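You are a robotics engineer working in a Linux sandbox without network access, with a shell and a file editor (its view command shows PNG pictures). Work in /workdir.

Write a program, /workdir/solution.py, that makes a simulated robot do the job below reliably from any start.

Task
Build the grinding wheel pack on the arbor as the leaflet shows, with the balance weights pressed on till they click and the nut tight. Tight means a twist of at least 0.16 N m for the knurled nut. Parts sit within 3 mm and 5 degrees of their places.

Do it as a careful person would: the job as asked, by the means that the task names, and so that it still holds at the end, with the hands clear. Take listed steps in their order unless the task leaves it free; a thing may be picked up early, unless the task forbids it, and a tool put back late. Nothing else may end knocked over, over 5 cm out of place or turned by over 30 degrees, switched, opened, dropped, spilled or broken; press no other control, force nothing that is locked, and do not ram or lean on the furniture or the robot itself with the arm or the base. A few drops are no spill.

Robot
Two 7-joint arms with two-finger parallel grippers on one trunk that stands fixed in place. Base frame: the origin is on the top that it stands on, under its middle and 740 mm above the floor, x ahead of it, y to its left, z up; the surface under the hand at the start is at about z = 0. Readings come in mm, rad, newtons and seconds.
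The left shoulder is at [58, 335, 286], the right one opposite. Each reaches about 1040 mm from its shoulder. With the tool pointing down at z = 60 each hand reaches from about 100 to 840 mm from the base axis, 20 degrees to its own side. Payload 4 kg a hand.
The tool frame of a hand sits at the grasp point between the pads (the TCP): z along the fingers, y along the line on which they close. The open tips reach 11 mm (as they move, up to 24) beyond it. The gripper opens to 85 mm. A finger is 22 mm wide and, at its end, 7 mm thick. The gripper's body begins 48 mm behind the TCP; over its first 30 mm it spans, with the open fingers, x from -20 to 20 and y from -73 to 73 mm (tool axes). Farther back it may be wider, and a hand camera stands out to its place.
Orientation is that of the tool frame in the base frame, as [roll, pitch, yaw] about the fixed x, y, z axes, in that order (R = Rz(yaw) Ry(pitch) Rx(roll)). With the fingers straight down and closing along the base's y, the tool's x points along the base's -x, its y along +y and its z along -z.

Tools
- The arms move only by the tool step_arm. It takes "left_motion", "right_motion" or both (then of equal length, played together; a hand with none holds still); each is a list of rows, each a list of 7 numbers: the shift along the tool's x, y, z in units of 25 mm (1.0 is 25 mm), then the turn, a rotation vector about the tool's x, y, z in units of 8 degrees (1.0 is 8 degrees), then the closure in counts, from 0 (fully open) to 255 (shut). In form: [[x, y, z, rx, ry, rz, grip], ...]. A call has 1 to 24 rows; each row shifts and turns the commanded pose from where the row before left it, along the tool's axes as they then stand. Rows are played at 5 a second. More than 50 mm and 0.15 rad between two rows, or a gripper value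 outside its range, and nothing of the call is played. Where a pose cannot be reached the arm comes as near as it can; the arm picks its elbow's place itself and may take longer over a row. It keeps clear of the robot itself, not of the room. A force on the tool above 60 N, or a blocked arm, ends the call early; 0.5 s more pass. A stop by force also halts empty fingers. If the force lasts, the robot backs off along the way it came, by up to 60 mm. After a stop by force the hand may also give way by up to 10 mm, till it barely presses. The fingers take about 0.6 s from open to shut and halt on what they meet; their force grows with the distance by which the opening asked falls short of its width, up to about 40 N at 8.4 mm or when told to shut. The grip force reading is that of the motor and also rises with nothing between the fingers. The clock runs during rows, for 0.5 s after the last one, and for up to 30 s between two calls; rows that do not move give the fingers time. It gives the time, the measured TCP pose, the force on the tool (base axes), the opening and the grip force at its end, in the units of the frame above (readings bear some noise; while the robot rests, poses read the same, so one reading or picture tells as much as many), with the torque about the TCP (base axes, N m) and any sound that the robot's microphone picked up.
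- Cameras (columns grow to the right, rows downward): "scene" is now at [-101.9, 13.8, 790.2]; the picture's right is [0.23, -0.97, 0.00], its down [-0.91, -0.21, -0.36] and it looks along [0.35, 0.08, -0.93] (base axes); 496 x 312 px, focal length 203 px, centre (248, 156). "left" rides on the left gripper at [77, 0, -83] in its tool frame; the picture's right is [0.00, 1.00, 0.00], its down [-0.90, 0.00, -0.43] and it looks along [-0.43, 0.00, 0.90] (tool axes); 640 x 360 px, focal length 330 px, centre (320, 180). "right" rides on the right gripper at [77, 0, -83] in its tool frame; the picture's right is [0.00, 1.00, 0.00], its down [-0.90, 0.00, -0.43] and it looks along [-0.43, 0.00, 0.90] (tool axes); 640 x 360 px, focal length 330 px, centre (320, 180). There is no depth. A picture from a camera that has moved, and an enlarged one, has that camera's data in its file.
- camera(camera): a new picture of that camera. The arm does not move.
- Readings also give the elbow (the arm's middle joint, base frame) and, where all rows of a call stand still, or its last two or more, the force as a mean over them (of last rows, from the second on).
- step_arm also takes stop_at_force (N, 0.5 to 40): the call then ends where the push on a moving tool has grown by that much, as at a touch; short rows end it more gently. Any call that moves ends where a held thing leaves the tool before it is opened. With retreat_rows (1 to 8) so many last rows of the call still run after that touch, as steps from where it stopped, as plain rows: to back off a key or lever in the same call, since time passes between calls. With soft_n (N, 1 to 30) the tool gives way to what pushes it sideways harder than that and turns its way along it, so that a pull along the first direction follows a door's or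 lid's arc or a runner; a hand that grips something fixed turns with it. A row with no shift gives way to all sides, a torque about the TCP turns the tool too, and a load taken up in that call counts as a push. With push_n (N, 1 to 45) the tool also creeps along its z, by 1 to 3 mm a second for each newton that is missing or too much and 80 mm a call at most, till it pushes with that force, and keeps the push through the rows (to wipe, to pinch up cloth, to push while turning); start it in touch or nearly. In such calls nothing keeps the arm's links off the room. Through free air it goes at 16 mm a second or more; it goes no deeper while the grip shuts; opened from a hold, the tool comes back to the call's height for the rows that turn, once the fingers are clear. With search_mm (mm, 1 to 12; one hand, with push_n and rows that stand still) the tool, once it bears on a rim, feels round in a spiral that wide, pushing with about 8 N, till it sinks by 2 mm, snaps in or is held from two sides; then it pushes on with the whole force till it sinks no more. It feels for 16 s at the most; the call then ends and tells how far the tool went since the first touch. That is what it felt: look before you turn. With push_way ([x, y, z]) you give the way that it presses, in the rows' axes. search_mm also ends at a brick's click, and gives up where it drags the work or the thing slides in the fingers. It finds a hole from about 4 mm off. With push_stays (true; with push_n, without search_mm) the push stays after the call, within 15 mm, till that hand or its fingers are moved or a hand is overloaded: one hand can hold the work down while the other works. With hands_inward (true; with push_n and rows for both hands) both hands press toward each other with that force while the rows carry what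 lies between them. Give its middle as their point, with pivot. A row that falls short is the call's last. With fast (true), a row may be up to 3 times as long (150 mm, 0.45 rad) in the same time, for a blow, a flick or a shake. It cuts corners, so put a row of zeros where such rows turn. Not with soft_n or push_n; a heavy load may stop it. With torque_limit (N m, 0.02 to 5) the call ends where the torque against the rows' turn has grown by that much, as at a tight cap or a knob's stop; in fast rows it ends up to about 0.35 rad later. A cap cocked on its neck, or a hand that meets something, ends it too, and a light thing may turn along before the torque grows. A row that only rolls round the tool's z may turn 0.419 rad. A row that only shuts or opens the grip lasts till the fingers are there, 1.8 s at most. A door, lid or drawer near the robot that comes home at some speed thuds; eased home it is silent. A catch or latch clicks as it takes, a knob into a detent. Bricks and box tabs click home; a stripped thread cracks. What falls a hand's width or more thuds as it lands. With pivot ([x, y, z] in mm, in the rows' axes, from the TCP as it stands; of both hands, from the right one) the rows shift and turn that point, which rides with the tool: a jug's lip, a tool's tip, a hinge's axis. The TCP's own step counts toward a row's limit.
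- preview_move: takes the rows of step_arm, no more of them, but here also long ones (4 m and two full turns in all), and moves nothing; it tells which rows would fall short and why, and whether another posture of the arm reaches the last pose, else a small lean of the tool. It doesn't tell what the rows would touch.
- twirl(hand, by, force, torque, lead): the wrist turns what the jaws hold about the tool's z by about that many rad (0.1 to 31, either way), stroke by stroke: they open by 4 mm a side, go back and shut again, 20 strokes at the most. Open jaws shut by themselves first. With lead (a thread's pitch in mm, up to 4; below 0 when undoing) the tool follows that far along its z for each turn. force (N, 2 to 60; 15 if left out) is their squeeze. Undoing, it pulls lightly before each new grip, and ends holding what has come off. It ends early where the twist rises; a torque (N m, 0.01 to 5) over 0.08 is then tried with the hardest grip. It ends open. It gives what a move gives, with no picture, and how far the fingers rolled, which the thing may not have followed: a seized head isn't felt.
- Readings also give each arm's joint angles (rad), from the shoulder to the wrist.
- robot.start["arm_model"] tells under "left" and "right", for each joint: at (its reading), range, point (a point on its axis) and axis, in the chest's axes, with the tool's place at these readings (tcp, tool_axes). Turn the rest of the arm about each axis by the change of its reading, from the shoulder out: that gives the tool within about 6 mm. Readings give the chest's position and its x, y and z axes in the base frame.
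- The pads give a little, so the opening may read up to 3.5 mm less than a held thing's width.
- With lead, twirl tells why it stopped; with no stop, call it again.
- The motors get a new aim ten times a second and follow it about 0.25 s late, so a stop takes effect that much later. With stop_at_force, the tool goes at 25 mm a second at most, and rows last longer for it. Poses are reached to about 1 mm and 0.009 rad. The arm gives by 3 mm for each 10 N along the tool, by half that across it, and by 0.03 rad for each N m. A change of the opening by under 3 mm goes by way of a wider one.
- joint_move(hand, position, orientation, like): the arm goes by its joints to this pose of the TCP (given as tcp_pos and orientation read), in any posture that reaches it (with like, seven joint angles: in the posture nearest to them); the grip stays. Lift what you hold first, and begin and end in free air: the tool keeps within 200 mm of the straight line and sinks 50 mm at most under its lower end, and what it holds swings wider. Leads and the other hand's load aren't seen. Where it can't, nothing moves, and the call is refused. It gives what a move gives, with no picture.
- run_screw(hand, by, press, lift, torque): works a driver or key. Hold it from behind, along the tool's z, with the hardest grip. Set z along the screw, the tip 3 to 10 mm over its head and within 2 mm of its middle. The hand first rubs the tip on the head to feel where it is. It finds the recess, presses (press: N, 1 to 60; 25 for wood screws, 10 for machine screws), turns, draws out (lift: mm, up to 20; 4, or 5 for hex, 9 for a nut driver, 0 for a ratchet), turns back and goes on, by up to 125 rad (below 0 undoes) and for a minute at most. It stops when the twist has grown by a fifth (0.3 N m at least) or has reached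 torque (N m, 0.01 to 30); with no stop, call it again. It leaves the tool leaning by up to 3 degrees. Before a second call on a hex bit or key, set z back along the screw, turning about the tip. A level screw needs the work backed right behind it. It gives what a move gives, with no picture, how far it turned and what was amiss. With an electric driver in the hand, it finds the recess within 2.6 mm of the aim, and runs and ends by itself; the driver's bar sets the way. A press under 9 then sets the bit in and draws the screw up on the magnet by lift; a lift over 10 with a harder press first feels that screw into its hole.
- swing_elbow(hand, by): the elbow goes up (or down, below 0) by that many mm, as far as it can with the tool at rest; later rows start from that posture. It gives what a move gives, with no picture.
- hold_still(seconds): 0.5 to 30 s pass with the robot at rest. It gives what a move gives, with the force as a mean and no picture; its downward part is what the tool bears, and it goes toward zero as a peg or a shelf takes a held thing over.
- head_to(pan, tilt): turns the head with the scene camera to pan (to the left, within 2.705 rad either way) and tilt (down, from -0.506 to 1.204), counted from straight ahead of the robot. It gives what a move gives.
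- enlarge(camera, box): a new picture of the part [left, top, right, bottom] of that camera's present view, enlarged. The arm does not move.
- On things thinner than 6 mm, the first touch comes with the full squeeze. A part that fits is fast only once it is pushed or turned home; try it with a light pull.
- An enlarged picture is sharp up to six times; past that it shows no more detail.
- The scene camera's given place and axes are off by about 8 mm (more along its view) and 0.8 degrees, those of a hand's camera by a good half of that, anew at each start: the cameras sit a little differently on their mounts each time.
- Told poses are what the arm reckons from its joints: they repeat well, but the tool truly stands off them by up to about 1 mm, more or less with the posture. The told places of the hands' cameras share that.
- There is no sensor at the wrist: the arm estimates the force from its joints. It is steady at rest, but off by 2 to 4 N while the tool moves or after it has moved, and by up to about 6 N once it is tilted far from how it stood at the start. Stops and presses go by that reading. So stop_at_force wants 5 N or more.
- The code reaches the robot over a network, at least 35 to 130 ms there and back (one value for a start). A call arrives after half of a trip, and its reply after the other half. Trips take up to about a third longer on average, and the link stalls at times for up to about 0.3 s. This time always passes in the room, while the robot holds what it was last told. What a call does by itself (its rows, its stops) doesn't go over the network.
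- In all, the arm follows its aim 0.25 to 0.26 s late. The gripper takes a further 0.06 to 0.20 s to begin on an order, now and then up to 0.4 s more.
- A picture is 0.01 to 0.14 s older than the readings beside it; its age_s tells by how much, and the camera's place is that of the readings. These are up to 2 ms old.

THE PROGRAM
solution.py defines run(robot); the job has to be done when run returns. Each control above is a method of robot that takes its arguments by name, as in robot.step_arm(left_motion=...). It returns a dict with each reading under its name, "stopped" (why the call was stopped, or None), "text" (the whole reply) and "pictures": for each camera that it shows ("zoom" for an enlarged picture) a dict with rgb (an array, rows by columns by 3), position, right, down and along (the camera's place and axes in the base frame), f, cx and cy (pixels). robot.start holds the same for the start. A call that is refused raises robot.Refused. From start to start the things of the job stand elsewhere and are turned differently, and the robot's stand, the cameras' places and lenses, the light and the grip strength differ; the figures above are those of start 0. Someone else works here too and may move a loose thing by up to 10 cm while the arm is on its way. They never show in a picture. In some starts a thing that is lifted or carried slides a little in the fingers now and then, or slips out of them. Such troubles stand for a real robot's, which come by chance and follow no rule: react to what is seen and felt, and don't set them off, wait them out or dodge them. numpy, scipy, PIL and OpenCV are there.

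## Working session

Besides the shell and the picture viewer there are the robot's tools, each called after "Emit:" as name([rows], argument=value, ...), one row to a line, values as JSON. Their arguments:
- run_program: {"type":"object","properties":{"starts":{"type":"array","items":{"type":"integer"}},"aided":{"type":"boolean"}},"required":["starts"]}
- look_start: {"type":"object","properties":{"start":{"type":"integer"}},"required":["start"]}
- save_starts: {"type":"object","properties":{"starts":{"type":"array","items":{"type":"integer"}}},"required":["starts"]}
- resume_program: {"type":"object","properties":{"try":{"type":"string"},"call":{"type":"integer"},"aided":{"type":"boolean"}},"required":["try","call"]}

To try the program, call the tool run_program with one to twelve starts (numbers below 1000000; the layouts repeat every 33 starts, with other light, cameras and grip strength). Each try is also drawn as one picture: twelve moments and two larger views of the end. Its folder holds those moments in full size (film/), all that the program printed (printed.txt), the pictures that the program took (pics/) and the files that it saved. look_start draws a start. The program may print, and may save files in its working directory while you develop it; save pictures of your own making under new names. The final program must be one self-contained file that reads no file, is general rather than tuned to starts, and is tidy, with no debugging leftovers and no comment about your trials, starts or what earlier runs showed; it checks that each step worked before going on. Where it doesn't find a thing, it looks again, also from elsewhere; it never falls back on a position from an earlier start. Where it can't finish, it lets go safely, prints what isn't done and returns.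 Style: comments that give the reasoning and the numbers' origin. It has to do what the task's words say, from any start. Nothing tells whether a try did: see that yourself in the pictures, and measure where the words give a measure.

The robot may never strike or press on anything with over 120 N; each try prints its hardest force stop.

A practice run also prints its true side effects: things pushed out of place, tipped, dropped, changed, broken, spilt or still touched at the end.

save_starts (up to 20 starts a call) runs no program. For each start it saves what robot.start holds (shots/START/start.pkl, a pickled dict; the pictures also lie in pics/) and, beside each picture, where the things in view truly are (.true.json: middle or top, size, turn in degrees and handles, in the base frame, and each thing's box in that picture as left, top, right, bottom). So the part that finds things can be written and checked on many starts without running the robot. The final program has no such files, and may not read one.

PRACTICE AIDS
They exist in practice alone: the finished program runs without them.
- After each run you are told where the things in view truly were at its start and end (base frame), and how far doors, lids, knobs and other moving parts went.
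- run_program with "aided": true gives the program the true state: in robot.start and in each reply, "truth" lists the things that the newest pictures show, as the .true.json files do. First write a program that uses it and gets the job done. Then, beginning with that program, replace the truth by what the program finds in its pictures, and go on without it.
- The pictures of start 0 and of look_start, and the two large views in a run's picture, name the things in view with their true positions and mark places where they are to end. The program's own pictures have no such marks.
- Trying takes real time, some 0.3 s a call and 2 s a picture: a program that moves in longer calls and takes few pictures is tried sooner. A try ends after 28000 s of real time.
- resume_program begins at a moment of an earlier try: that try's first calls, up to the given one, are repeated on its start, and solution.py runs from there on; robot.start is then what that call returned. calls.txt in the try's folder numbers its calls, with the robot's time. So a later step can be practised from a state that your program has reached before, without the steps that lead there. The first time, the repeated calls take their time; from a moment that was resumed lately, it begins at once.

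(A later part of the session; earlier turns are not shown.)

```bash
cd /workdir && wc -l dev/p*.py solution.py && cat dev/mk.sh && cat dev/p1_geom.py dev/p2_room.py
```

```text
   316 dev/p1_geom.py
    97 dev/p2_room.py
   218 dev/p3_see.py
   253 dev/p4_find.py
   195 dev/p5_plan.py
   175 dev/p6_hand.py
   600 dev/p7_job.py
    74 dev/p9_debug.py
  1928 solution.py
  3856 total
#!/bin/bash
# mk.sh last-part [nodebug]
cd /workdir/dev
cat p1_geom.py p2_room.py p3_see.py p4_find.py p5_plan.py p6_hand.py $1 > ../solution.py
[ -z "$2" ] && cat p9_debug.py >> ../solution.py
python3 -m pyflakes ../solution.py 2>/dev/null; python3 -c "import ast;ast.parse(open('/workdir/solution.py').read())"
"""Builds the grinding wheel pack on the arbor as its leaflet shows.

Both arms are parked and the head camera maps the table.  Each part is then fetched by
the arm and grasp that a clearance model likes best, measured in the fingers, lined up
with its place in the same picture, lowered by touch and checked.

Lengths are in mm, angles in rad, forces in N; places are in the base frame unless
a name says "tool".
"""
from collections import Counter
from contextlib import suppress
from dataclasses import dataclass, field, replace
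from functools import partial
from itertools import chain, islice, product

import cv2
import numpy as np
from scipy import ndimage
from scipy.spatial import cKDTree
from scipy.spatial.transform import Rotation

UP = np.array([0.0, 0.0, 1.0])
DEG = np.pi / 180
HEADINGS = np.arange(24) * 15 * DEG
THIRDS = np.arange(3) * 120 * DEG
STILL = 1e-6    # the give of a freedom that a fit is not to use
SIDES = ("left", "right")


class Trouble(Exception):
    """A step went wrong in a way that another attempt may mend."""


class GiveUp(Exception):
    """The job can't be taken any further."""


# ---------------------------------------------------------------------------------------
# The things of the job.  Sizes are measured in enlarged hand camera pictures.
# ---------------------------------------------------------------------------------------

@dataclass(frozen=True)
class Kind:
    """A turned shape; z counts from its foot."""
    name: str
    radius: float
    height: float
    edges: tuple        # (radius, z) of the circles that show as edges
    solids: tuple       # (inner radius, outer radius, z from, z to), to tell what hides what
    grip_z: float = 1.5     # the fingertips end this far above the foot
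    support: float = 0.35   # the least share of its edges that a fit has to find
    two_way: bool = True    # both ends look alike
    pins: bool = False

    def __repr__(self):
        return self.name


def ring(name, radius, height, bore=8.25, mouth=9.05, label=(), **more):
    """A ring whose bore widens to the mouth and whose rims are chamfered by 0.45 mm."""
    face = [(radius - 0.45, 0.0), (radius, 0.55), (mouth, 0.0), (bore, 0.8)] + [(r, 0.0) for r in label]
    return Kind(name, radius, height, tuple(face + [(r, height - z) for r, z in face]),
                ((bore, radius, 0.0, height),), **more)


BACK = ring("back flange", 22.0, 9.0)
SPACER = ring("spacer ring", 18.0, 9.0)
GREEN = ring("green wheel", 29.15, 13.0, mouth=9.35, label=[20.15])
PINK = replace(GREEN, name="pink wheel")
CREAM = replace(GREEN, name="cream wheel", support=0.25)    # bright light washes out its label and chamfers
BLUE = ring("balance flange", 29.05, 10.0, two_way=False, pins=True)
WEIGHT = ring("balance weight", 6.0, 14.0, bore=2.7, mouth=3.45, grip_z=3.0, support=0.4)
NUT = Kind("knurled nut", 16.0, 30.0,
           ((15.5, 30.0), (15.85, 29.25), (7.15, 30.0), (6.3, 29.0), (15.85, 16.3), (15.4, 15.6),
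            (12.45, 15.6), (12.45, 0.5), (11.95, 0.0), (7.15, 0.0), (6.3, 1.0)),
           ((6.3, 12.45, 0.0, 15.6), (6.3, 15.85, 15.6, 30.0)), grip_z=17.0, support=0.4, two_way=False)

# Steps 2 to 8 of the leaflet, from the bottom up; step 9 is the weights, step 10 the nut.
STACK = (BACK, GREEN, SPACER, PINK, SPACER, CREAM, BLUE)

PLATE = (90.0, 110.0, 12.0)             # x points to its lettered long side
COLLAR_Z, TIP_Z = 42.0, 132.0
ARBOR = Kind("arbor", 26.0, TIP_Z,
             ((5.0, TIP_Z), (8.0, 115.7), (13.7, COLLAR_Z), (14.0, 32.0), (26.0, 25.0), (26.0, 12.0)),
             ((0.0, 26.0, 12.0, 26.0), (0.0, 14.0, 28.0, COLLAR_Z),
              (0.0, 8.0, COLLAR_Z, 115.7), (0.0, 5.6, 115.7, TIP_Z - 1.0)))
SCREW = Kind("plate screw", 4.3, 2.0, ((4.3, 1.0),), ((0.0, 4.3, 0.0, 1.5),))
SCREWS = np.array([(x, y, PLATE[2]) for x in (-34, 34) for y in (-44, 44)])
PIN = Kind("pin", 2.5, 8.0, ((1.7, 8.0), (2.5, 7.2)), ((0.0, 2.5, 0.0, 8.0),))
PIN_CIRCLE = 23.0                       # the three pins stand 120 degrees apart on this radius
LEAFLET = (420.0, 193.0, 265.0)         # width, depth and height of the tent-shaped card
SURE, UNSURE = 2.0, 12.0                # how far a place may be off after a close look, and from the head


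@dataclass(eq=False)
class Thing:
    """A loose part: the middle of its foot, and its own axes with z from foot to top."""
    kind: Kind
    at: np.ndarray
    doubt: float = UNSURE               # how far its place may be off
    spin: float = 0.0                   # the balance flange only: heading of a pin in its own axes
    axes: np.ndarray = field(default_factory=partial(np.eye, 3))
    marked: bool = False                # its ends look alike, but which is which is known and matters

    either_way = property(lambda self: self.kind.two_way and not self.marked)
    hull = property(lambda self: self.at + rims(self.pieces()) @ self.axes.T)
    middle = property(lambda self: self.at + self.axes[:, 2] * self.kind.height / 2)
    reach = property(lambda self: np.linalg.norm((self.hull - self.middle)[:, :2], axis=1).max())
    floor = property(lambda self: self.hull[:, 2].min())
    top = property(lambda self: self.hull[:, 2].max())
    lean = property(lambda self: np.arccos(self.axes[2, 2].clip(-1, 1)))

    def laid(self, spot, lean=0.0, heading=0.0):
        """The part with its middle over the spot and its lowest point at the spot's height."""
        thing = replace(self, at=np.zeros(3), axes=about(2, heading) @ about(1, lean))
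        thing.at = spot - (*thing.middle[:2], thing.floor)
        return thing

    def flipped(self):
        return replace(self, at=2 * self.middle - self.at, axes=self.axes @ about(1, np.pi))

    def apart(self, other):
        return np.linalg.norm((self.middle - other.middle)[:2])

    def overlaps(self, other, margin):
        return self.apart(other) < self.kind.radius + other.kind.radius + margin

    def pieces(self):
        """Its shape as (kind, offset from the foot) pieces."""
        pins = PIN_CIRCLE * level(self.spin + THIRDS) + BLUE.height * UP if self.kind.pins else ()
        return [(self.kind, np.zeros(3))] + [(PIN, pin) for pin in pins]

    def spin_in(self, axes):
        """The heading of its pin in other axes."""
        return heading_of(self.axes @ level(self.spin) @ axes)


@dataclass
class World:
    arbor: np.ndarray = None            # foot of the arbor's axis
    doubt: float = 30.0                 # how far that may be off
    front: float = 0.0                  # heading of the plate's lettered long side
    leaflet: tuple = None               # x, y and the heading from its face to its back
    loose: list = field(default_factory=list)
    built: list = field(default_factory=list)   # discs on the arbor, from the bottom up
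    pin_angle: float = None             # heading of pin 0, once the balance flange is on
    weights: int = 0                    # how many pins bear their weight
    nut_z: float = None                 # height of the nut's foot, once it is on the thread
    tight: bool = False

    @property
    def stack_top(self):
        return COLLAR_Z + sum(kind.height for kind in self.built)

    def leaflet_distance(self, points):
        """The card's face leans back by 30 degrees; all behind it counts as card."""
        x, y, heading = self.leaflet
        width, depth, height = LEAFLET
        behind, beside, z = np.moveaxis((points - (x, y, 0)) @ about(2, heading), -1, 0)
        face = z * np.sin(30 * DEG) - (behind + depth / 2) * np.cos(30 * DEG)
        return np.hypot((abs(beside) - width / 2).clip(0), np.maximum(face, z - height).clip(0))

    def hulls(self):
        """Point sets that enclose all that is known to stand on the table."""
        width, depth, height = LEAFLET
        tent = [(x * depth / 2, y * width / 2, height * (x == 0)) for x in (-1, 0, 1) for y in (-1, 1)]
        plate = np.array(list(product((-0.5, 0.5), (-0.5, 0.5), (0, 1)))) * PLATE
        return [(*self.leaflet[:2], 0) + tent @ about(2, self.leaflet[2]).T,
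                self.arbor + plate @ about(2, self.front).T, self.arbor + rims(self.pack()[:1] + self.pack()[5:]),
                *(thing.hull for thing in self.loose)]

    def missing(self, kind):
        """How many parts of a kind are neither on the arbor nor known to lie about."""
        wanted = STACK[len(self.built):] + (WEIGHT,) * (3 - self.weights) + (NUT,) * (self.nut_z is None)
        return wanted.count(kind) - sum(thing.kind is kind for thing in self.loose)

    def pin(self, number):
        """The foot of a pin, from the arbor's foot."""
        return PIN_CIRCLE * level(self.pin_angle + THIRDS[number]) + self.stack_top * UP

    def pack(self):
        """The arbor and what is on it, as (kind, offset from the arbor's foot) pieces."""
        feet = COLLAR_Z + np.cumsum([0] + [kind.height for kind in self.built])
        pieces = [(ARBOR, np.zeros(3))] + [(SCREW, about(2, self.front) @ screw) for screw in SCREWS]
        pieces += [(kind, z * UP) for kind, z in zip(self.built, feet)]
        if BLUE in self.built:
            pieces += [(WEIGHT if n < self.weights else PIN, self.pin(n)) for n in range(3)]
        return pieces if self.nut_z is None else pieces + [(NUT, self.nut_z * UP)]


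# ---------------------------------------------------------------------------------------
# Geometry
# ---------------------------------------------------------------------------------------

def unit(v):
    return v / np.linalg.norm(v, axis=-1, keepdims=True)


def wrap(angle, period=2 * np.pi):
    return (angle + period / 2) % period - period / 2


def level(heading):
    """The level unit vector(s) of that heading."""
    return np.stack([np.cos(heading), np.sin(heading), np.zeros_like(heading)], -1)


def heading_of(vector):
    return np.arctan2(vector[1], vector[0])


def rims(pieces):
    """Points on the rims of (kind, offset) pieces."""
    circle = level(HEADINGS)
    return np.vstack([offset + outer * circle + z * UP
                      for kind, offset in pieces for _, outer, *ends in kind.solids for z in ends])


def turn(vector):
    return Rotation.from_rotvec(vector).as_matrix()


def about(axis, angle):
    """Turn matrices about the y (1) or z (2) axis, for an array of angles."""
    i, j = (axis + 1) % 3, (axis + 2) % 3
    m = np.zeros(np.shape(angle) + (3, 3))
    m[..., axis, axis] = 1
    m[..., i, i] = m[..., j, j] = np.cos(angle)
    m[..., j, i] = np.sin(angle)
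    m[..., i, j] = -np.sin(angle)
    return m


def tool_axes(heading, tilt):
    """Fingers down but leaning by tilt toward heading, closing level, the camera on top."""
    return about(2, heading) @ about(1, -np.asarray(tilt)) @ np.diag([1.0, -1.0, -1.0])


def tip_reach(gap):
    """How far the fingertips stand beyond the TCP.

    The pads ride on 57 mm links, which gives the data sheet's 11 mm open and 24 mm shut.
    """
    return np.sqrt(57.15 ** 2 - (gap / 2 - 5.8) ** 2) - 33.5


def split_zyz(m):
    """Both sets of z-y-z angles of the turn matrices m, stacked on a new first axis."""
    first = np.arctan2(m[..., 1, 2], m[..., 0, 2])
    second = np.arccos(np.clip(m[..., 2, 2], -1, 1))
    third = np.arctan2(m[..., 2, 1], -m[..., 2, 0])
    return wrap(np.stack([np.stack([first, second, third], -1),
                          np.stack([first + np.pi, -second, third + np.pi], -1)]))


class Arm:
    """The arm as shoulder, elbow and wrist; leaving out its side offsets costs some 7 mm."""

    def __init__(self, model, chest):
        # Undo the present joint angles: the arm then points straight up.
        rot, shift, axes, points = np.eye(3), np.array(chest, float), [], []
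        for axis, point, angle in zip(model["axis"], model["point"], model["at"]):
            axes.append(rot @ axis)
            points.append(rot @ point + shift)
            back = turn(-angle * unit(np.array(axis)))
            shift = shift + rot @ (point - back @ point)
            rot = rot @ back
        self.sign = np.sign([axis[2 - i % 2] for i, axis in enumerate(axes)])
        self.shoulder = np.array([*points[0][:2], points[1][2]])
        self.upper = points[3][2] - points[1][2]
        self.fore = points[5][2] - points[3][2]
        self.hand = (rot @ model["tcp"] + shift)[2] - points[5][2]
        self.mount = np.round(rot @ np.array(model["tool_axes"]).T)
        self.low, self.high = np.array(model["range"]).T

    def frames(self, joints):
        """The frame behind each joint, for an array of postures."""
        angles, rot, frames = np.asarray(joints) * self.sign, np.eye(3), []
        for i in range(7):
            rot = rot @ about(2 - i % 2, angles[..., i])
            frames.append(rot)
        return frames

    def forward(self, joints):
        """Elbow, wrist, TCP and tool axes, for an array of postures."""
        frames = self.frames(joints)
        elbow = self.shoulder + self.upper * frames[1][..., 2]
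        wrist = elbow + self.fore * frames[3][..., 2]
        return elbow, wrist, wrist + self.hand * frames[6][..., 2], frames[6] @ self.mount

    def span(self, tcp, axes):
        """Distance from shoulder to wrist for these tool poses."""
        return np.linalg.norm(tcp - self.hand * axes[..., 2] - self.shoulder, axis=-1)

    def inverse(self, tcp, axes, swivel):
        """The four postures (first axis) for tool poses with the elbow swivelled from up."""
        reach = tcp - self.hand * axes[..., 2] - self.shoulder
        span = np.linalg.norm(reach, axis=-1, keepdims=True)
        way = reach / span
        span = np.clip(span, abs(self.upper - self.fore) + 1, self.upper + self.fore - 0.1)
        top = unit(UP - way * way[..., 2:])
        out = (np.cos(swivel)[..., None] * top + np.sin(swivel)[..., None] * np.cross(way, top))
        along = (span ** 2 + self.upper ** 2 - self.fore ** 2) / (2 * span)
        elbow = way * along + out * np.sqrt(self.upper ** 2 - along ** 2)
        upper, fore = unit(elbow), unit(way * span - elbow)
        hinge = unit(np.cross(upper, fore))
        bend = np.arccos(np.clip((upper * fore).sum(-1), -1, 1))
        frame = np.stack([np.cross(hinge, upper), hinge, upper], -1)
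        first = split_zyz(frame)
        last = split_zyz(np.swapaxes(frame @ about(1, bend), -1, -2) @ axes @ self.mount.T)
        return np.stack([np.concatenate([a, bend[..., None], b], -1)
                         for a in first for b in last]) * self.sign

    def slack(self, joints):
        """The least room that a roll or pitch joint has left; span() covers the elbow."""
        return np.delete(np.minimum(joints - self.low, self.high - joints), 3, -1).min(-1)


# ---------------------------------------------------------------------------------------
# Clearance: the robot keeps clear of itself but not of the room, so the room is modelled
# ---------------------------------------------------------------------------------------

# Gripper and wrist as balls (x, y, z, radius; tool frame), sized from the data sheet and
# from what one hand's camera shows of the other hand.
HAND_BALLS = np.array(
    [(x, y, -61, 13) for x in (-8, 8) for y in (-20, 0, 20)]                    # palm
    + [(0, y, -82, 21) for y in (-54, -35, 35, 54)]                             # knuckles
    + [(0, 0, -105, 42), (-42, 0, -104, 30), (55, 0, -115, 24), (82, 0, -103, 29)]  # body, camera
    + [(52, y, -146, 38) for y in (-22, 22)]
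    + [(0, 0, z, 54) for z in (-150, -195, -240, -280)], float)
LINK_RADIUS = 70.0      # the links are 45 to 50 mm; the rest covers the elbow's own wandering


def finger_balls(gap):
    tip, half = tip_reach(gap), gap / 2
    one = ([(x, half + 3.6, tip - z, 4.5) for x in (-7, 0, 7) for z in (4, 11)]
           + [(x, half + 8, tip - z, 9) for x in (-4, 4) for z in (20, 32)]
           + [(0, half + 16, tip - 48, 16), (0, half / 2 + 36, -55, 18)]
           + [(x, half / 2 + 9, -48, 9) for x in (-11, 11)])
    return np.array(one + [(x, -y, z, r) for x, y, z, r in one], float)


def rod_distance(points, a, b):
    along = b - a
    share = ((points - a) * along).sum(-1, keepdims=True) / (along * along).sum(-1, keepdims=True)
    return np.linalg.norm(points - a - np.clip(share, 0, 1) * along, axis=-1)


class Room:
    """All that one arm must not touch.

    Things that end below floor are left out, as is the thing to be grasped: fingertips
    are meant to come within a millimetre or two of those.
    """

    def __init__(self, world, hand, floor=0.0, but=None, idle_joints=None):
        self.world, self.arm = world, hand.arm
        # Upright cylinders (x, y, radius, top): trunk, arm bases, arbor, pack and loose parts.
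        posts = [(0, 0, 85, 135)] + [(*h.arm.shoulder[:2], 62, 340) for h in (hand, hand.other)]
        for kind, offset in world.pack():
            x, y, z = world.arbor + offset
            posts += [(x, y, outer + world.doubt, z + top) for _, outer, _, top in kind.solids]
        posts += [(*t.middle[:2], t.reach + t.doubt, t.top) for t in world.loose if t is not but]
        self.floor = floor + 3      # a measured floor may be that far off
        self.posts = np.array([p for p in posts if p[3] > self.floor], float)
        # The bench stands against a wall, a good 150 mm behind the leaflet and clear of the arms.
        self.to_wall = -level(world.front)
        self.wall = max(self.to_wall[:2] @ world.leaflet[:2] + 150,
                        *(self.to_wall @ h.arm.shoulder + 115 for h in (hand, hand.other)))
        elbow, wrist, tcp, _ = hand.other.arm.forward(hand.other.home if idle_joints is None else idle_joints)
        self.rods = [(np.array([0, 0, 140.0]), np.array([-100, 0, 790.0]), 55),    # the neck
                     (hand.other.arm.shoulder, elbow, 55), (elbow, wrist, 55), (wrist, tcp, 100)]

    def distance(self, points):
        """Distance from points (..., 3) to the nearest obstacle but the table."""
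        # The leaflet's place is unsure; but a brush against its foot can't tip it.
        nearest = np.minimum(self.world.leaflet_distance(points) - (points[..., 2] / 5).clip(0, UNSURE),
                             self.wall - points @ self.to_wall)
        for a, b, radius in self.rods:
            nearest = np.minimum(nearest, rod_distance(points, a, b) - radius)
        low = points[..., 2] < 450
        spots, posts = points[low], np.full(low.sum(), np.inf)
        for x, y, radius, top in self.posts:
            out, over = np.hypot(spots[:, 0] - x, spots[:, 1] - y) - radius, spots[:, 2] - top
            posts = np.minimum(posts, np.hypot(np.maximum(out, 0), np.maximum(over, 0)))
        if self.floor < PLATE[2]:
            spots = abs((spots - self.world.arbor) @ about(2, self.world.front))
            outside = np.maximum(spots - (PLATE[0] / 2, PLATE[1] / 2, PLATE[2]), 0)
            posts = np.minimum(posts, np.linalg.norm(outside, axis=-1))
        nearest[low] = np.minimum(nearest[low], posts)
        return nearest

    def hand_clearance(self, tcp, axes, extra):
        """Clearance of the hand with extra balls (fingers, load), for arrays of poses."""
        balls = np.vstack([HAND_BALLS, extra])
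        points = tcp[..., None, :] + balls[:, :3] @ np.swapaxes(axes, -1, -2)
        table = (points[..., 2] - balls[:, 3])[..., :len(HAND_BALLS)]
        return np.minimum((self.distance(points) - balls[:, 3]).min(-1), table.min(-1))

    def arm_clearance(self, joints):
        """Clearance of upper arm and forearm, and of the hand from its own upper arm."""
        elbow, wrist, tcp, axes = self.arm.forward(joints)
        shoulder = self.arm.shoulder
        points = np.stack([shoulder + (elbow - shoulder) * s for s in (0.5, 0.75, 1.0)]
                          + [elbow + (wrist - elbow) * s for s in (0.25, 0.5, 0.75, 1.0)], -2)
        links = np.minimum(self.distance(points), points[..., 2] - 60).min(-1) - LINK_RADIUS
        hand = tcp[..., None, :] + HAND_BALLS[:, :3] @ np.swapaxes(axes, -1, -2)
        own = rod_distance(hand, shoulder, elbow[..., None, :]) - HAND_BALLS[:, 3] - 60
        return np.minimum(links, own.min(-1))

    def clearance(self, joints, extra):
        _, _, tcp, axes = self.arm.forward(joints)
        return np.minimum(self.hand_clearance(tcp, axes, extra), self.arm_clearance(joints))
```

```bash
cd /workdir && cat dev/p3_see.py dev/p4_find.py
```

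```text
# ---------------------------------------------------------------------------------------
# Pictures
# ---------------------------------------------------------------------------------------

def lookup(image, pixels):
    """Image values at pixel places (..., 2); a pixel's middle lies at +0.5."""
    flat = (pixels.reshape(-1, 2) - 0.5).astype(np.float32)
    rows = np.resize(flat, (-(-len(flat) // 1024), 1024, 2))     # remap wants a plain 2-d map
    found = cv2.remap(image, rows, None, cv2.INTER_LINEAR, borderMode=cv2.BORDER_REPLICATE)
    return found.reshape(-1, *image.shape[2:])[:len(flat)].reshape(pixels.shape[:-1] + image.shape[2:])


def log_colour(rgb):
    """In log colour, light and colour cast become offsets; +12 damps the grain in the dark."""
    return np.log(rgb + 12)


def edge_field(log):
    """Edges as cosine and sine of their doubled direction.

    The strength saturates at a step of a few per cent: a faint outline then counts as
    much as a stark one.
    """
    smooth = cv2.GaussianBlur(log, (0, 0), 0.9)
    dx, dy = cv2.Sobel(smooth, -1, 1, 0) / 8, cv2.Sobel(smooth, -1, 0, 1) / 8
    power = (dx * dx + dy * dy).sum(2) + 0.025 ** 2
    return np.array([(dx * dx - dy * dy).sum(2), (2 * dx * dy).sum(2)]) / power


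@dataclass
class View:
    """A picture with its camera; the columns of axes are right, down and along."""
    rgb: np.ndarray
    eye: np.ndarray
    axes: np.ndarray
    f: float
    centre: np.ndarray

    @classmethod
    def of(cls, picture, eye=None, axes=None):
        if eye is None:
            eye = np.array(picture["position"], float)
            axes = np.column_stack([picture["right"], picture["down"], picture["along"]])
        return cls(np.asarray(picture["rgb"], np.float32), eye, axes, picture["f"],
                   np.array([picture["cx"], picture["cy"]]))

    @property
    def size(self):
        return np.array(self.rgb.shape[1::-1])

    def project(self, points):
        seen = (points - self.eye) @ self.axes
        return self.centre + self.f * seen[..., :2] / np.maximum(seen[..., 2:], 1.0)

    def margin(self, pixels):
        """How far pixel places lie inside the picture's border."""
        return np.minimum(pixels, self.size - pixels).min(-1)

    def slide(self, points, z):
        """Where the lines of sight through the points meet height z."""
        return self.eye + (points - self.eye) * (z - self.eye[2]) / (points[..., 2:] - self.eye[2])


class Plan:
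    """Pictures from one viewpoint, redrawn as seen from above on a level plane."""

    def __init__(self, views, middle, half, z, step):
        self.view, self.step = views[0], step
        x, y = (np.arange(-h, h + step / 2, step) for h in np.broadcast_to(half, 2))
        self.points = np.stack(np.broadcast_arrays(middle[0] + x, middle[1] + y[:, None], z), -1)
        rgb = np.zeros(self.points.shape, np.float32)
        best = np.zeros(rgb.shape[:2])
        for view in views:
            pixels = view.project(self.points)
            margin = view.margin(pixels)
            better = margin > best
            if better.any():
                rgb[better] = lookup(view.rgb, pixels[better])
                best[better] = margin[better]
        self.seen = best > 0
        self.log = log_colour(rgb)
        self.cos, self.sin = edge_field(self.log) * self.seen

    def circles(self, radius):
        """For each place, how well edges follow a circle of this radius round it (0 to 1)."""
        n = int(radius / self.step) + 2
        y, x = np.mgrid[-n:n + 1, -n:n + 1] * self.step
        ring = np.exp(-2 * ((np.hypot(x, y) - radius) / self.step) ** 2)
        ring, angle = ring / ring.sum(), 2 * np.arctan2(y, x)
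        return (cv2.filter2D(self.cos, -1, ring * np.cos(angle))
                + cv2.filter2D(self.sin, -1, ring * np.sin(angle))).clip(0)

    def peaks(self, score, least, apart):
        """(score, place) of the local maxima, the best first."""
        tops = (score == ndimage.maximum_filter(score, int(2 * apart / self.step) | 1)) & (score > least)
        return sorted(zip(score[tops], self.points[tops]), key=lambda peak: -peak[0])

    def read(self, image, spots):
        """Values of a map of this plan at these places."""
        return lookup(image, (spots - self.points[0, 0])[..., :2] / self.step + 0.5)

    def ring(self, middle, inner, outer):
        """Log colours on a ring, in 24 directions at 3 radii."""
        spots = middle + level(HEADINGS)[:, None] * np.linspace(inner, outer, 3)[:, None]
        return self.read(self.log, spots).reshape(-1, 3)


def outline(pieces, eye, screens=()):
    """Points and tangents of those edges of (kind, offset) pieces that the eye sees."""
    points, tangents = [], []
    for kind, offset in pieces:
        for radius, z in kind.edges:
            angles = np.linspace(0, 2 * np.pi, int(np.clip(4 * radius, 24, 72)), endpoint=False)
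            points.append(offset + radius * level(angles) + z * UP)
            tangents.append(level(angles + np.pi / 2))
        x, y, _ = eye - offset
        for (_, radius, low, high), side in product(kind.solids, (-1, 1)):
            if np.hypot(x, y) > radius + 15:
                heights = np.arange(low + 1.5, high - 0.5, 1.5)[:, None]
                grazed = level(np.arctan2(y, x) + side * np.arccos(radius / np.hypot(x, y)))
                points.append(offset + radius * grazed + heights * UP)
                tangents.append(np.ones_like(heights) * UP)
    points, tangents = np.vstack(points), np.vstack(tangents)
    rays = eye - points
    flat, rise = rays[:, :2], np.where(abs(rays[:, 2]) < 1e-6, 1e-6, rays[:, 2])
    hidden, skin = np.zeros(len(points), bool), 0.2
    for kind, offset in [*pieces, *screens]:
        start = points - offset
        nearest = -(start[:, :2] * flat).sum(1) / (flat * flat).sum(1).clip(1e-6)
        for inner, outer, low, high in kind.solids:
            # The stretch of each ray that lies at the solid's height, and its radii there.
            enter, leave = np.sort((np.array([[low + skin], [high - skin]]) - start[:, 2]) / rise, 0).clip(0, 1)
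            radii = [np.linalg.norm(start[:, :2] + flat * t[:, None], axis=1)
                     for t in (nearest.clip(enter, leave), enter, leave)]
            hidden |= (leave > enter) & (radii[0] < outer - skin) & (np.maximum(*radii[1:]) > inner + skin)
    return points[~hidden], tangents[~hidden]


@dataclass
class Fit:
    at: np.ndarray
    axes: np.ndarray
    support: float      # share of the model's edges that the picture shows within a pixel
    length: float = 0.0     # of the model's edges in view, in no set unit

    @property
    def score(self):
        """Compares different models; the fewer edges one has, the more easily it fits by chance."""
        return self.support * self.length ** 0.25


def best_shift(log, pixels, normals, shares, reach, shrink):
    """The pixel shift that lays most model edges on like edges of the shrunken picture."""
    field = edge_field(cv2.resize(log, None, fx=1 / shrink, fy=1 / shrink, interpolation=cv2.INTER_AREA))
    n, (height, width) = int(reach / shrink) + 1, field.shape[1:]
    column, row = np.minimum(pixels // shrink, (width - 1, height - 1)).astype(int).T
    doubled, score = 2 * np.arctan2(normals[:, 1], normals[:, 0]), 0
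    for plane, weights in zip(field, (np.cos(doubled), np.sin(doubled))):
        template = np.zeros(plane.shape, np.float32)
        np.add.at(template, (row, column), weights * shares)
        score = score + cv2.matchTemplate(np.pad(plane, n), template, cv2.TM_CCORR)
    return (np.array(np.unravel_index(score.argmax(), score.shape))[::-1] - n) * float(shrink)


def edge_offsets(log, pixels, normals, expected, width):
    """How far along its normal each model edge has an edge of the picture, and how surely."""
    steps = np.arange(-3 * width - 3, 3 * width + 3.1, 0.25)
    offsets = expected[:, None] + steps
    spots = pixels[:, None] + offsets[..., None] * normals[:, None]
    along = (normals[:, ::-1] * (1, -1))[:, None]
    profile = sum(lookup(log, spots + k * along) for k in (-2, -1, 0, 1, 2)) / 5
    slope = np.linalg.norm(ndimage.gaussian_filter1d(profile, 3.0, axis=1, order=1), axis=2) * 4
    crest = (slope > np.roll(slope, 1, 1)) & (slope >= np.roll(slope, -1, 1))
    weight = crest * slope ** 2 / (slope ** 2 + 0.035 ** 2) * np.exp(-0.5 * (steps / width) ** 2)
    total = weight.sum(1) + 1e-9
    return (weight * offsets).sum(1) / total, total / (total + 0.15)


def fit(view, model, at, axes, give, reach):
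    """Moves a model till its edges lie on the picture's.

    model(eye) gives edge points and tangents in the model's own frame; give is how far
    it may well be shifted and turned along its axes, reach how far to search across.
    """
    log, give, change = log_colour(view.rgb), np.array(give, float), np.zeros(6)
    per_mm = view.f / np.linalg.norm(at + axes @ model((view.eye - at) @ axes)[0].mean(0) - view.eye)

    def pose(change):
        return at + axes @ (change * give)[:3], axes @ turn((change * give)[3:])

    def draw(change, points):
        origin, rot = pose(change)
        return view.project(origin + points @ rot.T)

    shrink = max(1, round(0.4 * per_mm))
    for stage, width in enumerate((2.0 * shrink, 1.5 * shrink, shrink, 0.7 * shrink + 0.3, 1.0, 0.8, 0.8)):
        origin, rot = pose(change)
        points, tangents = model((view.eye - origin) @ rot)
        inside = view.margin(draw(change, points)) > 3
        if inside.sum() < 20:
            return Fit(at, axes, 0.0)
        points, tangents = points[inside], tangents[inside]
        pixels = draw(change, points)
        normals = unit(draw(change, points + 0.01 * tangents) - pixels)[:, ::-1] * (1, -1)
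        slopes = np.stack([((draw(change + 1e-3 * e, points) - pixels) * normals).sum(1) / 1e-3
                           for e in np.eye(6)], 1)
        # Circles seen edge-on crowd into a line; points within 1.2 mm of each other share one vote.
        shares = 1 / cKDTree(pixels).query_ball_point(pixels, 1.2 * per_mm, return_length=True)
        expected = np.zeros(len(points))
        if stage == 0:
            expected = normals @ best_shift(log, pixels, normals, shares, reach * per_mm, shrink)
        offsets, sure = edge_offsets(log, pixels, normals, expected, width)
        # Neighbouring points share their errors, so each counts as if twice as unsure.
        weighted = slopes.T * sure / (2 * width) ** 2
        change = change + np.linalg.solve(weighted @ slopes + np.eye(6), weighted @ offsets - change)
    return Fit(*pose(change), np.average((sure > 0.6) & (abs(offsets) < 1.0), weights=shares), shares.sum())


# ---------------------------------------------------------------------------------------
# Finding things
# ---------------------------------------------------------------------------------------

CAMERA_EYE = np.array([77.0, 0.0, -84.0])       # the hand camera's usual place on the tool
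CAMERA_AXES = about(1, -25.45 * DEG) @ about(2, 90 * DEG)


def finger_outline(gap):
    """The fingers' outline as their own camera sees it, in the tool frame.

    A pad is 21.9 mm wide and 7.2 mm thick, with corners rounded by 5.3 mm.
    """
    half, corner, thick, tip = 10.94, 5.32, 7.23, 10.25
    points, tangents = [], []
    for side in (-1, 1):
        y, x0, z0 = side * gap / 2, half - corner, tip - corner
        rows = ([((x, y, tip), (1, 0, 0)) for x in np.linspace(-x0, x0, 12)]
                + [((-half, y, z), (0, 0, 1)) for z in np.linspace(z0 - 1, tip - 28, 20)]
                + [((-x0 - corner * np.sin(a), y, z0 + corner * np.cos(a)), (np.cos(a), 0, np.sin(a)))
                   for a in np.linspace(0.2, 1.4, 8)]
                + [((x0 + corner * 0.82, y + side * d, z0 + corner * 0.57), (0, 1, 0))
                   for d in np.linspace(1, thick - 1, 14)]
                + [((half, y + side * thick, z), (0, 0, 1)) for z in np.linspace(z0 - 1, tip - 11, 6)])
        points += [row[0] for row in rows]
        tangents += [row[1] for row in rows]
    return np.array(points), np.array(tangents, float)


def fit_mount(picture, gap):
    """The camera's true place on the tool, from where the open fingers show in its picture."""
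    points, tangents = finger_outline(gap)
    model = ((points - CAMERA_EYE) @ CAMERA_AXES, tangents @ CAMERA_AXES)
    view = View.of(picture, np.zeros(3), np.eye(3))
    # The data sheet's errors, 5 mm and 0.45 degrees, are larger along the view: try many depths.
    best = max((fit(view, lambda eye: model, depth * UP, np.eye(3), [3, 3, 6] + [0.0045] * 3, 12.0)
                for depth in np.arange(-21.0, 22.0, 3.0)), key=lambda found: found.support)
    axes = CAMERA_AXES @ best.axes.T
    return Fit(CAMERA_EYE - axes @ best.at, axes, best.support)


def tint(log):
    """Log colours as brightness, green over red and blue over red."""
    return log @ np.array([[1 / 3, -1, -1], [1 / 3, 1, 0], [1 / 3, 0, 1]], np.float32)


def table_colour(view):
    """The table's log colour in this camera, from the stretch before the robot's trunk."""
    pixels = view.project(np.array(list(product(range(150, 460, 10), range(-250, 260, 10), [0]))))
    return np.median(lookup(log_colour(view.rgb), pixels[view.margin(pixels) > 0]), axis=0)


def is_table(log, table):
    """Shade and sheen change the table's brightness much, its hue little."""
    return (abs(tint(log - table) - (-0.1, 0, 0)) < (0.65, 0.07, 0.14)).all(-1)


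def find_plate(plan, table):
    """The arbor's foot and the heading of a long side of its plate (either one)."""
    small = tint(cv2.resize(plan.log, None, fx=0.25, fy=0.25, interpolation=cv2.INTER_AREA) - table)
    bare = cv2.resize(is_table(plan.log, table).astype(np.float32), small.shape[1::-1], interpolation=cv2.INTER_AREA)
    y, x = np.mgrid[-24:25, -24:25] * 4 * plan.step
    inside, outside = np.hypot(x, y) < 46, abs(np.hypot(x, y) - 84) < 10
    # Coarsely: a dark grey patch with table all round it.
    dark = ((abs(small[..., 0] + 1.0) < 0.8) & (small[..., 2] > 0.15)).astype(np.float32)
    patch = cv2.filter2D(dark, -1, inside / inside.sum()) * cv2.filter2D(bare, -1, outside / outside.sum())
    tops = np.argwhere((patch == ndimage.maximum_filter(patch, 25)) & (patch > 0.15))
    tops = sorted(tops, key=lambda top: -patch[tuple(top)])[:4]
    # Finely: the plate's straight edges and its four screws, at any turn.
    screws = plan.circles(SCREW.radius)
    along = np.linspace(-0.42, 0.42, 16)[:, None]
    sides = np.array([(side / 2 * np.eye(3)[i] + along * np.eye(3)[1 - i]) * PLATE
                      for i in (0, 1) for side in (-1, 1)])
    shifts = np.array(list(product(np.arange(-16, 17, 1.5), np.arange(-16, 17, 1.5), [0])))
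    best = (0.0, None, None)
    for (row, column), heading in product(tops, np.arange(0, 180, 3) * DEG):
        middles = plan.points[4 * row, 4 * column] + shifts
        rot = about(2, heading).T
        spots = middles[:, None, None] + sides @ rot
        across = np.cos(2 * heading) * plan.read(plan.cos, spots) + np.sin(2 * heading) * plan.read(plan.sin, spots)
        score = (across.mean(2) @ [1, 1, -1, -1] / 4 + plan.read(screws, middles[:, None] + SCREWS @ rot).mean(1)) / 2
        best = max(best, (score.max(), middles[score.argmax()], heading), key=lambda entry: entry[0])
    if best[0] < 0.45:
        return None
    return plan.view.slide(best[1], PLATE[2]) * (1, 1, 0), best[2]


def find_leaflet(view, table, arbor):
    """The leaflet's x, y and heading: white paper with the dark "from above" panel on it."""
    def on_face(us, ss):
        """u runs to the reader's right from the middle, s up the face, which leans by 30 degrees."""
        return np.array([(-LEAFLET[1] / 2 + s / 2, -u, 4 + s * 0.866) for u, s in product(us, ss)])

    spread = np.linspace(-195, 195, 14)
    groups = (on_face([118, 185], [22, 47, 72]), on_face([95, 202], [20, 47, 75]),      # panel, beside it
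              on_face(spread[:10], [9]), on_face([-200, 200], [40, 90]),                # foot and sides
              np.array([(-LEAFLET[1] / 2 - 12, u, 0) for u in spread]),                 # table before it
              on_face([50], [229]), on_face([-151], [141]), on_face([150], [141]))      # wheels, flange
    colours = tint(cv2.GaussianBlur(log_colour(view.rgb), (0, 0), 0.8) - table)

    def score(places):
        rot = np.swapaxes(about(2, places[:, 2]), 1, 2)
        panel, beside, foot, sides, before, green, pink, blue = (
            lookup(colours, view.project((places * (1, 1, 0))[:, None] + group @ rot)) for group in groups)
        paper = np.concatenate([beside, foot, sides], 1)
        white = np.minimum(paper[..., 0] + 0.1, paper[..., 2] * 1.5).clip(-0.3, 0.35).mean(1)
        hues = (green[:, 0, 1] - pink[:, 0, 1]).clip(0, 0.4) + (blue[:, 0, 2] - 0.3).clip(0, 0.4)
        return (3 * white - panel[..., 0].clip(-0.7, 0.3).mean(1) + 0.5 * hues
                - 3 * abs(before[..., 2]).clip(0, 0.3).mean(1))

    # It stands within sight of the arbor and faces it, more or less.
    grid = np.mgrid[-420:421:12, -420:421:12, -36:37:6].reshape(3, -1).T * (1, 1, DEG)
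    grid = grid[abs(np.hypot(grid[:, 0], grid[:, 1]) - 310) < 110]
    grid += np.column_stack([np.full((len(grid), 2), arbor[:2]), np.arctan2(grid[:, 1], grid[:, 0])])
    best = grid[score(grid).argmax()]
    grid = best + np.mgrid[-15:16:2.5, -15:16:2.5, -8:9].reshape(3, -1).T * (1, 1, DEG)
    scores = score(grid)
    return tuple(grid[scores > scores.max() - 0.05].mean(0)) if scores.max() > 1.0 else None


def by_colour(shape, face):
    """The kind of a part of that shape whose face has this tint against the table, or None."""
    bright, green, blue = face
    if shape is GREEN:      # the wheels and the balance flange are of one size
        rules = ((BLUE, blue > 0.55 and blue - green > 0.25), (GREEN, green > 0.22),
                 (PINK, green < -0.14), (CREAM, bright > 0.1 and blue > -0.15))
        return next((kind for kind, holds in rules if holds), None)
    grey = abs(green - 0.08) < 0.17 and -0.15 < blue < 0.8      # a glare is clipped and loses its hue
    holds = {BACK: grey and bright < -0.3, SPACER: grey and bright > -0.45, NUT: grey, WEIGHT: blue < -0.15}
    return shape if holds[shape] else None


def find_parts(plan, table):
    """The parts that stand upright on the table in this plan."""
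    found = []
    for shape, outer, bore, least in ((GREEN, 28.7, 8.8, 0.45), (BACK, 21.7, 8.8, 0.5), (SPACER, 17.7, 8.8, 0.6),
                                      (NUT, 15.7, 6.8, 0.6), (WEIGHT, 5.8, 3.0, 0.45)):
        # The top face is nearer to the camera than the plan's plane, so it looks larger.
        scale = (plan.view.eye[2] - plan.points[0, 0, 2]) / (plan.view.eye[2] - shape.height)
        outer, bore = outer * scale, bore * scale
        for score, place in plan.peaks(np.sqrt(plan.circles(outer) * plan.circles(bore)), least, outer):
            round_it = plan.ring(place, outer + 8, outer + 16)
            bare = is_table(round_it, table)
            if bare.mean() < 0.4:
                continue
            ground = np.median(round_it[bare], axis=0)
            rim = bore + (outer - bore) * np.array([0.65, 0.85] if shape is GREEN else [0.3, 0.8])
            face, hole = (tint(np.median(plan.ring(place, *radii), axis=0) - ground) for radii in (rim, (0, bore / 2)))
            kind = by_colour(shape, face)
            if kind is None or (kind is WEIGHT and hole[0] > -0.4):
                continue
            # A wheel's label passes for a small ring too; the nut's deep bore is darker than a ring's.
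            score += 0.2 if shape is GREEN else 0.1 * np.clip(-hole[0] - 0.7, -1, 1) if kind is NUT else 0
            found.append((score, Thing(kind, plan.view.slide(place, kind.height) * (1, 1, 0))))
    parts = []
    for _, thing in sorted(found, key=lambda entry: -entry[0]):
        if not any(thing.overlaps(other, 8) for other in parts):
            parts.append(thing)
    return parts


def odd_patches(plan, table, hulls):
    """(area, place) of each patch that is neither table nor one of the known hulls."""
    odd = cv2.morphologyEx((plan.seen & ~is_table(plan.log, table)).astype(np.uint8), cv2.MORPH_CLOSE, np.ones((3, 3)))
    corner = plan.points[0, 0]
    for hull in hulls:
        shape = cv2.convexHull(((plan.view.slide(hull, corner[2]) - corner)[:, :2] / plan.step).astype(np.int32))
        cv2.fillConvexPoly(odd, shape, 0)
        cv2.polylines(odd, [shape], True, 0, 8)
    _, _, stats, middles = cv2.connectedComponentsWithStats(cv2.morphologyEx(odd, cv2.MORPH_OPEN, np.ones((4, 4))))
    return [(area * plan.step ** 2, corner + np.append(middle * plan.step, 0))
            for area, middle in zip(stats[1:, cv2.CC_STAT_AREA], middles[1:])]


def fit_thing(view, thing, give, reach):
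    """The part as fitted, and the fit; give counts along and about the base axes, through its middle."""
    pieces, foot = thing.pieces(), thing.at - thing.middle

    def model(eye):
        points, tangents = outline(pieces, (eye - foot) @ thing.axes)
        return foot + points @ thing.axes.T, tangents @ thing.axes.T

    found = fit(view, model, thing.middle, np.eye(3), give, reach)
    return replace(thing, at=found.at + found.axes @ foot, axes=found.axes @ thing.axes), found


def find_pins(view, flange):
    """The heading, in the balance flange's own axes, at which its pins show best."""
    own = replace(view, eye=(view.eye - flange.at) @ flange.axes, axes=flange.axes.T @ view.axes)
    plan, angles = Plan([own], (0, 0), 30, BLUE.height + PIN.height, 0.25), np.arange(360) * DEG
    ends = plan.read(sum(plan.circles(radius) for radius, _ in PIN.edges), PIN_CIRCLE * level(angles))
    return angles[ends.reshape(3, 120).sum(0).argmax()]


def settle(thing):
    """A part in its plainest form: the right way up if either will do, and square if nearly so."""
    if thing.either_way and thing.axes[2, 2] < 0:
        thing = thing.flipped()
    lean, heading = thing.lean, heading_of(thing.axes[:, 2])
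    # One that leans on the lowest neighbour, a 9 mm ring, rises by twice this much across its width.
    if 2 * thing.kind.radius * np.sin(lean) < 4.5:
        lean, heading = np.pi * (lean > np.pi / 2), 0.0
    plain = thing.laid(np.zeros(3), lean, heading)
    plain.spin = thing.spin_in(plain.axes)
    plain.at += thing.middle - plain.middle
    return plain


def has_colour(view, thing, table):
    """Whether the part has the colour of its kind; the steel parts differ in shape alone."""
    middle = view.project(thing.middle)
    border = cv2.convexHull(view.project(thing.hull).astype(np.float32))[:, 0]
    rings = middle + (border - middle) * np.linspace(0.35, 0.95, 9)[:, None, None]
    colours = tint(lookup(log_colour(view.rgb), rings) - table)
    if thing.kind is WEIGHT:    # a glare bleaches its face, but not its chamfers and its side
        return np.mean(colours[..., 2] < -0.25) > 0.15
    # An enlarged picture has its own exposure, so brightness gets the benefit of the doubt.
    face = np.median(colours[5:], axis=(0, 1)) + (0.5, 0, 0)
    return thing.kind.radius <= BACK.radius or by_colour(GREEN, face) is thing.kind


def find_pose(view, guess, reach):
    """The part as it rests near the guess, and its fit; one that has fallen may lie any way."""
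    kind, spot = guess.kind, np.append(guess.middle[:2], guess.floor)
    give = [reach, reach, 3, 0.15, 0.15, 0.15]

    def best(things, give, reach):
        return max((fit_thing(view, thing, give, reach) for thing in things), key=lambda entry: entry[1].score)

    # The flange's pins would multiply the poses to try, so its body is fitted first.
    body = replace(guess, kind=replace(kind, pins=False))
    thing, found = best([body], give, reach)
    if found.support < 0.75:
        leans = (25, 55, 90) if kind.radius > kind.height else (90,)
        poses = [(0, 0), (180, 0), *product(leans, range(0, 360, 20))]
        thing, found = best([body, *(body.laid(spot, *np.radians(pose)) for pose in poses)], give, reach)
    thing.kind = kind
    if kind.two_way:
        tries = [thing if thing.axes[:, 2] @ guess.axes[:, 2] > 0 else thing.flipped()]
    else:
        tries = [replace(end, spin=find_pins(view, end)) if kind.pins else end for end in (thing, thing.flipped())]
    # A long search treats the shape as flat, so a short one from its result has to follow.
    thing, found = best(tries, [2, 2, 3, 0.05, 0.05, 0.1], 1.0)
    # Its distance comes from its size alone, which is good to some 0.15 mm on the radius.
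    # Within that, it is taken to rest on the table or on what the guess rested on.
    thing = settle(thing)
    shift = min((view.slide(thing.middle, thing.middle[2] - thing.floor + z) - thing.middle for z in (0.0, spot[2])),
                key=np.linalg.norm)
    if np.linalg.norm(shift) < 4 + 0.15 * np.linalg.norm(thing.middle - view.eye) / kind.radius:
        thing.at += shift
    return thing, found
```

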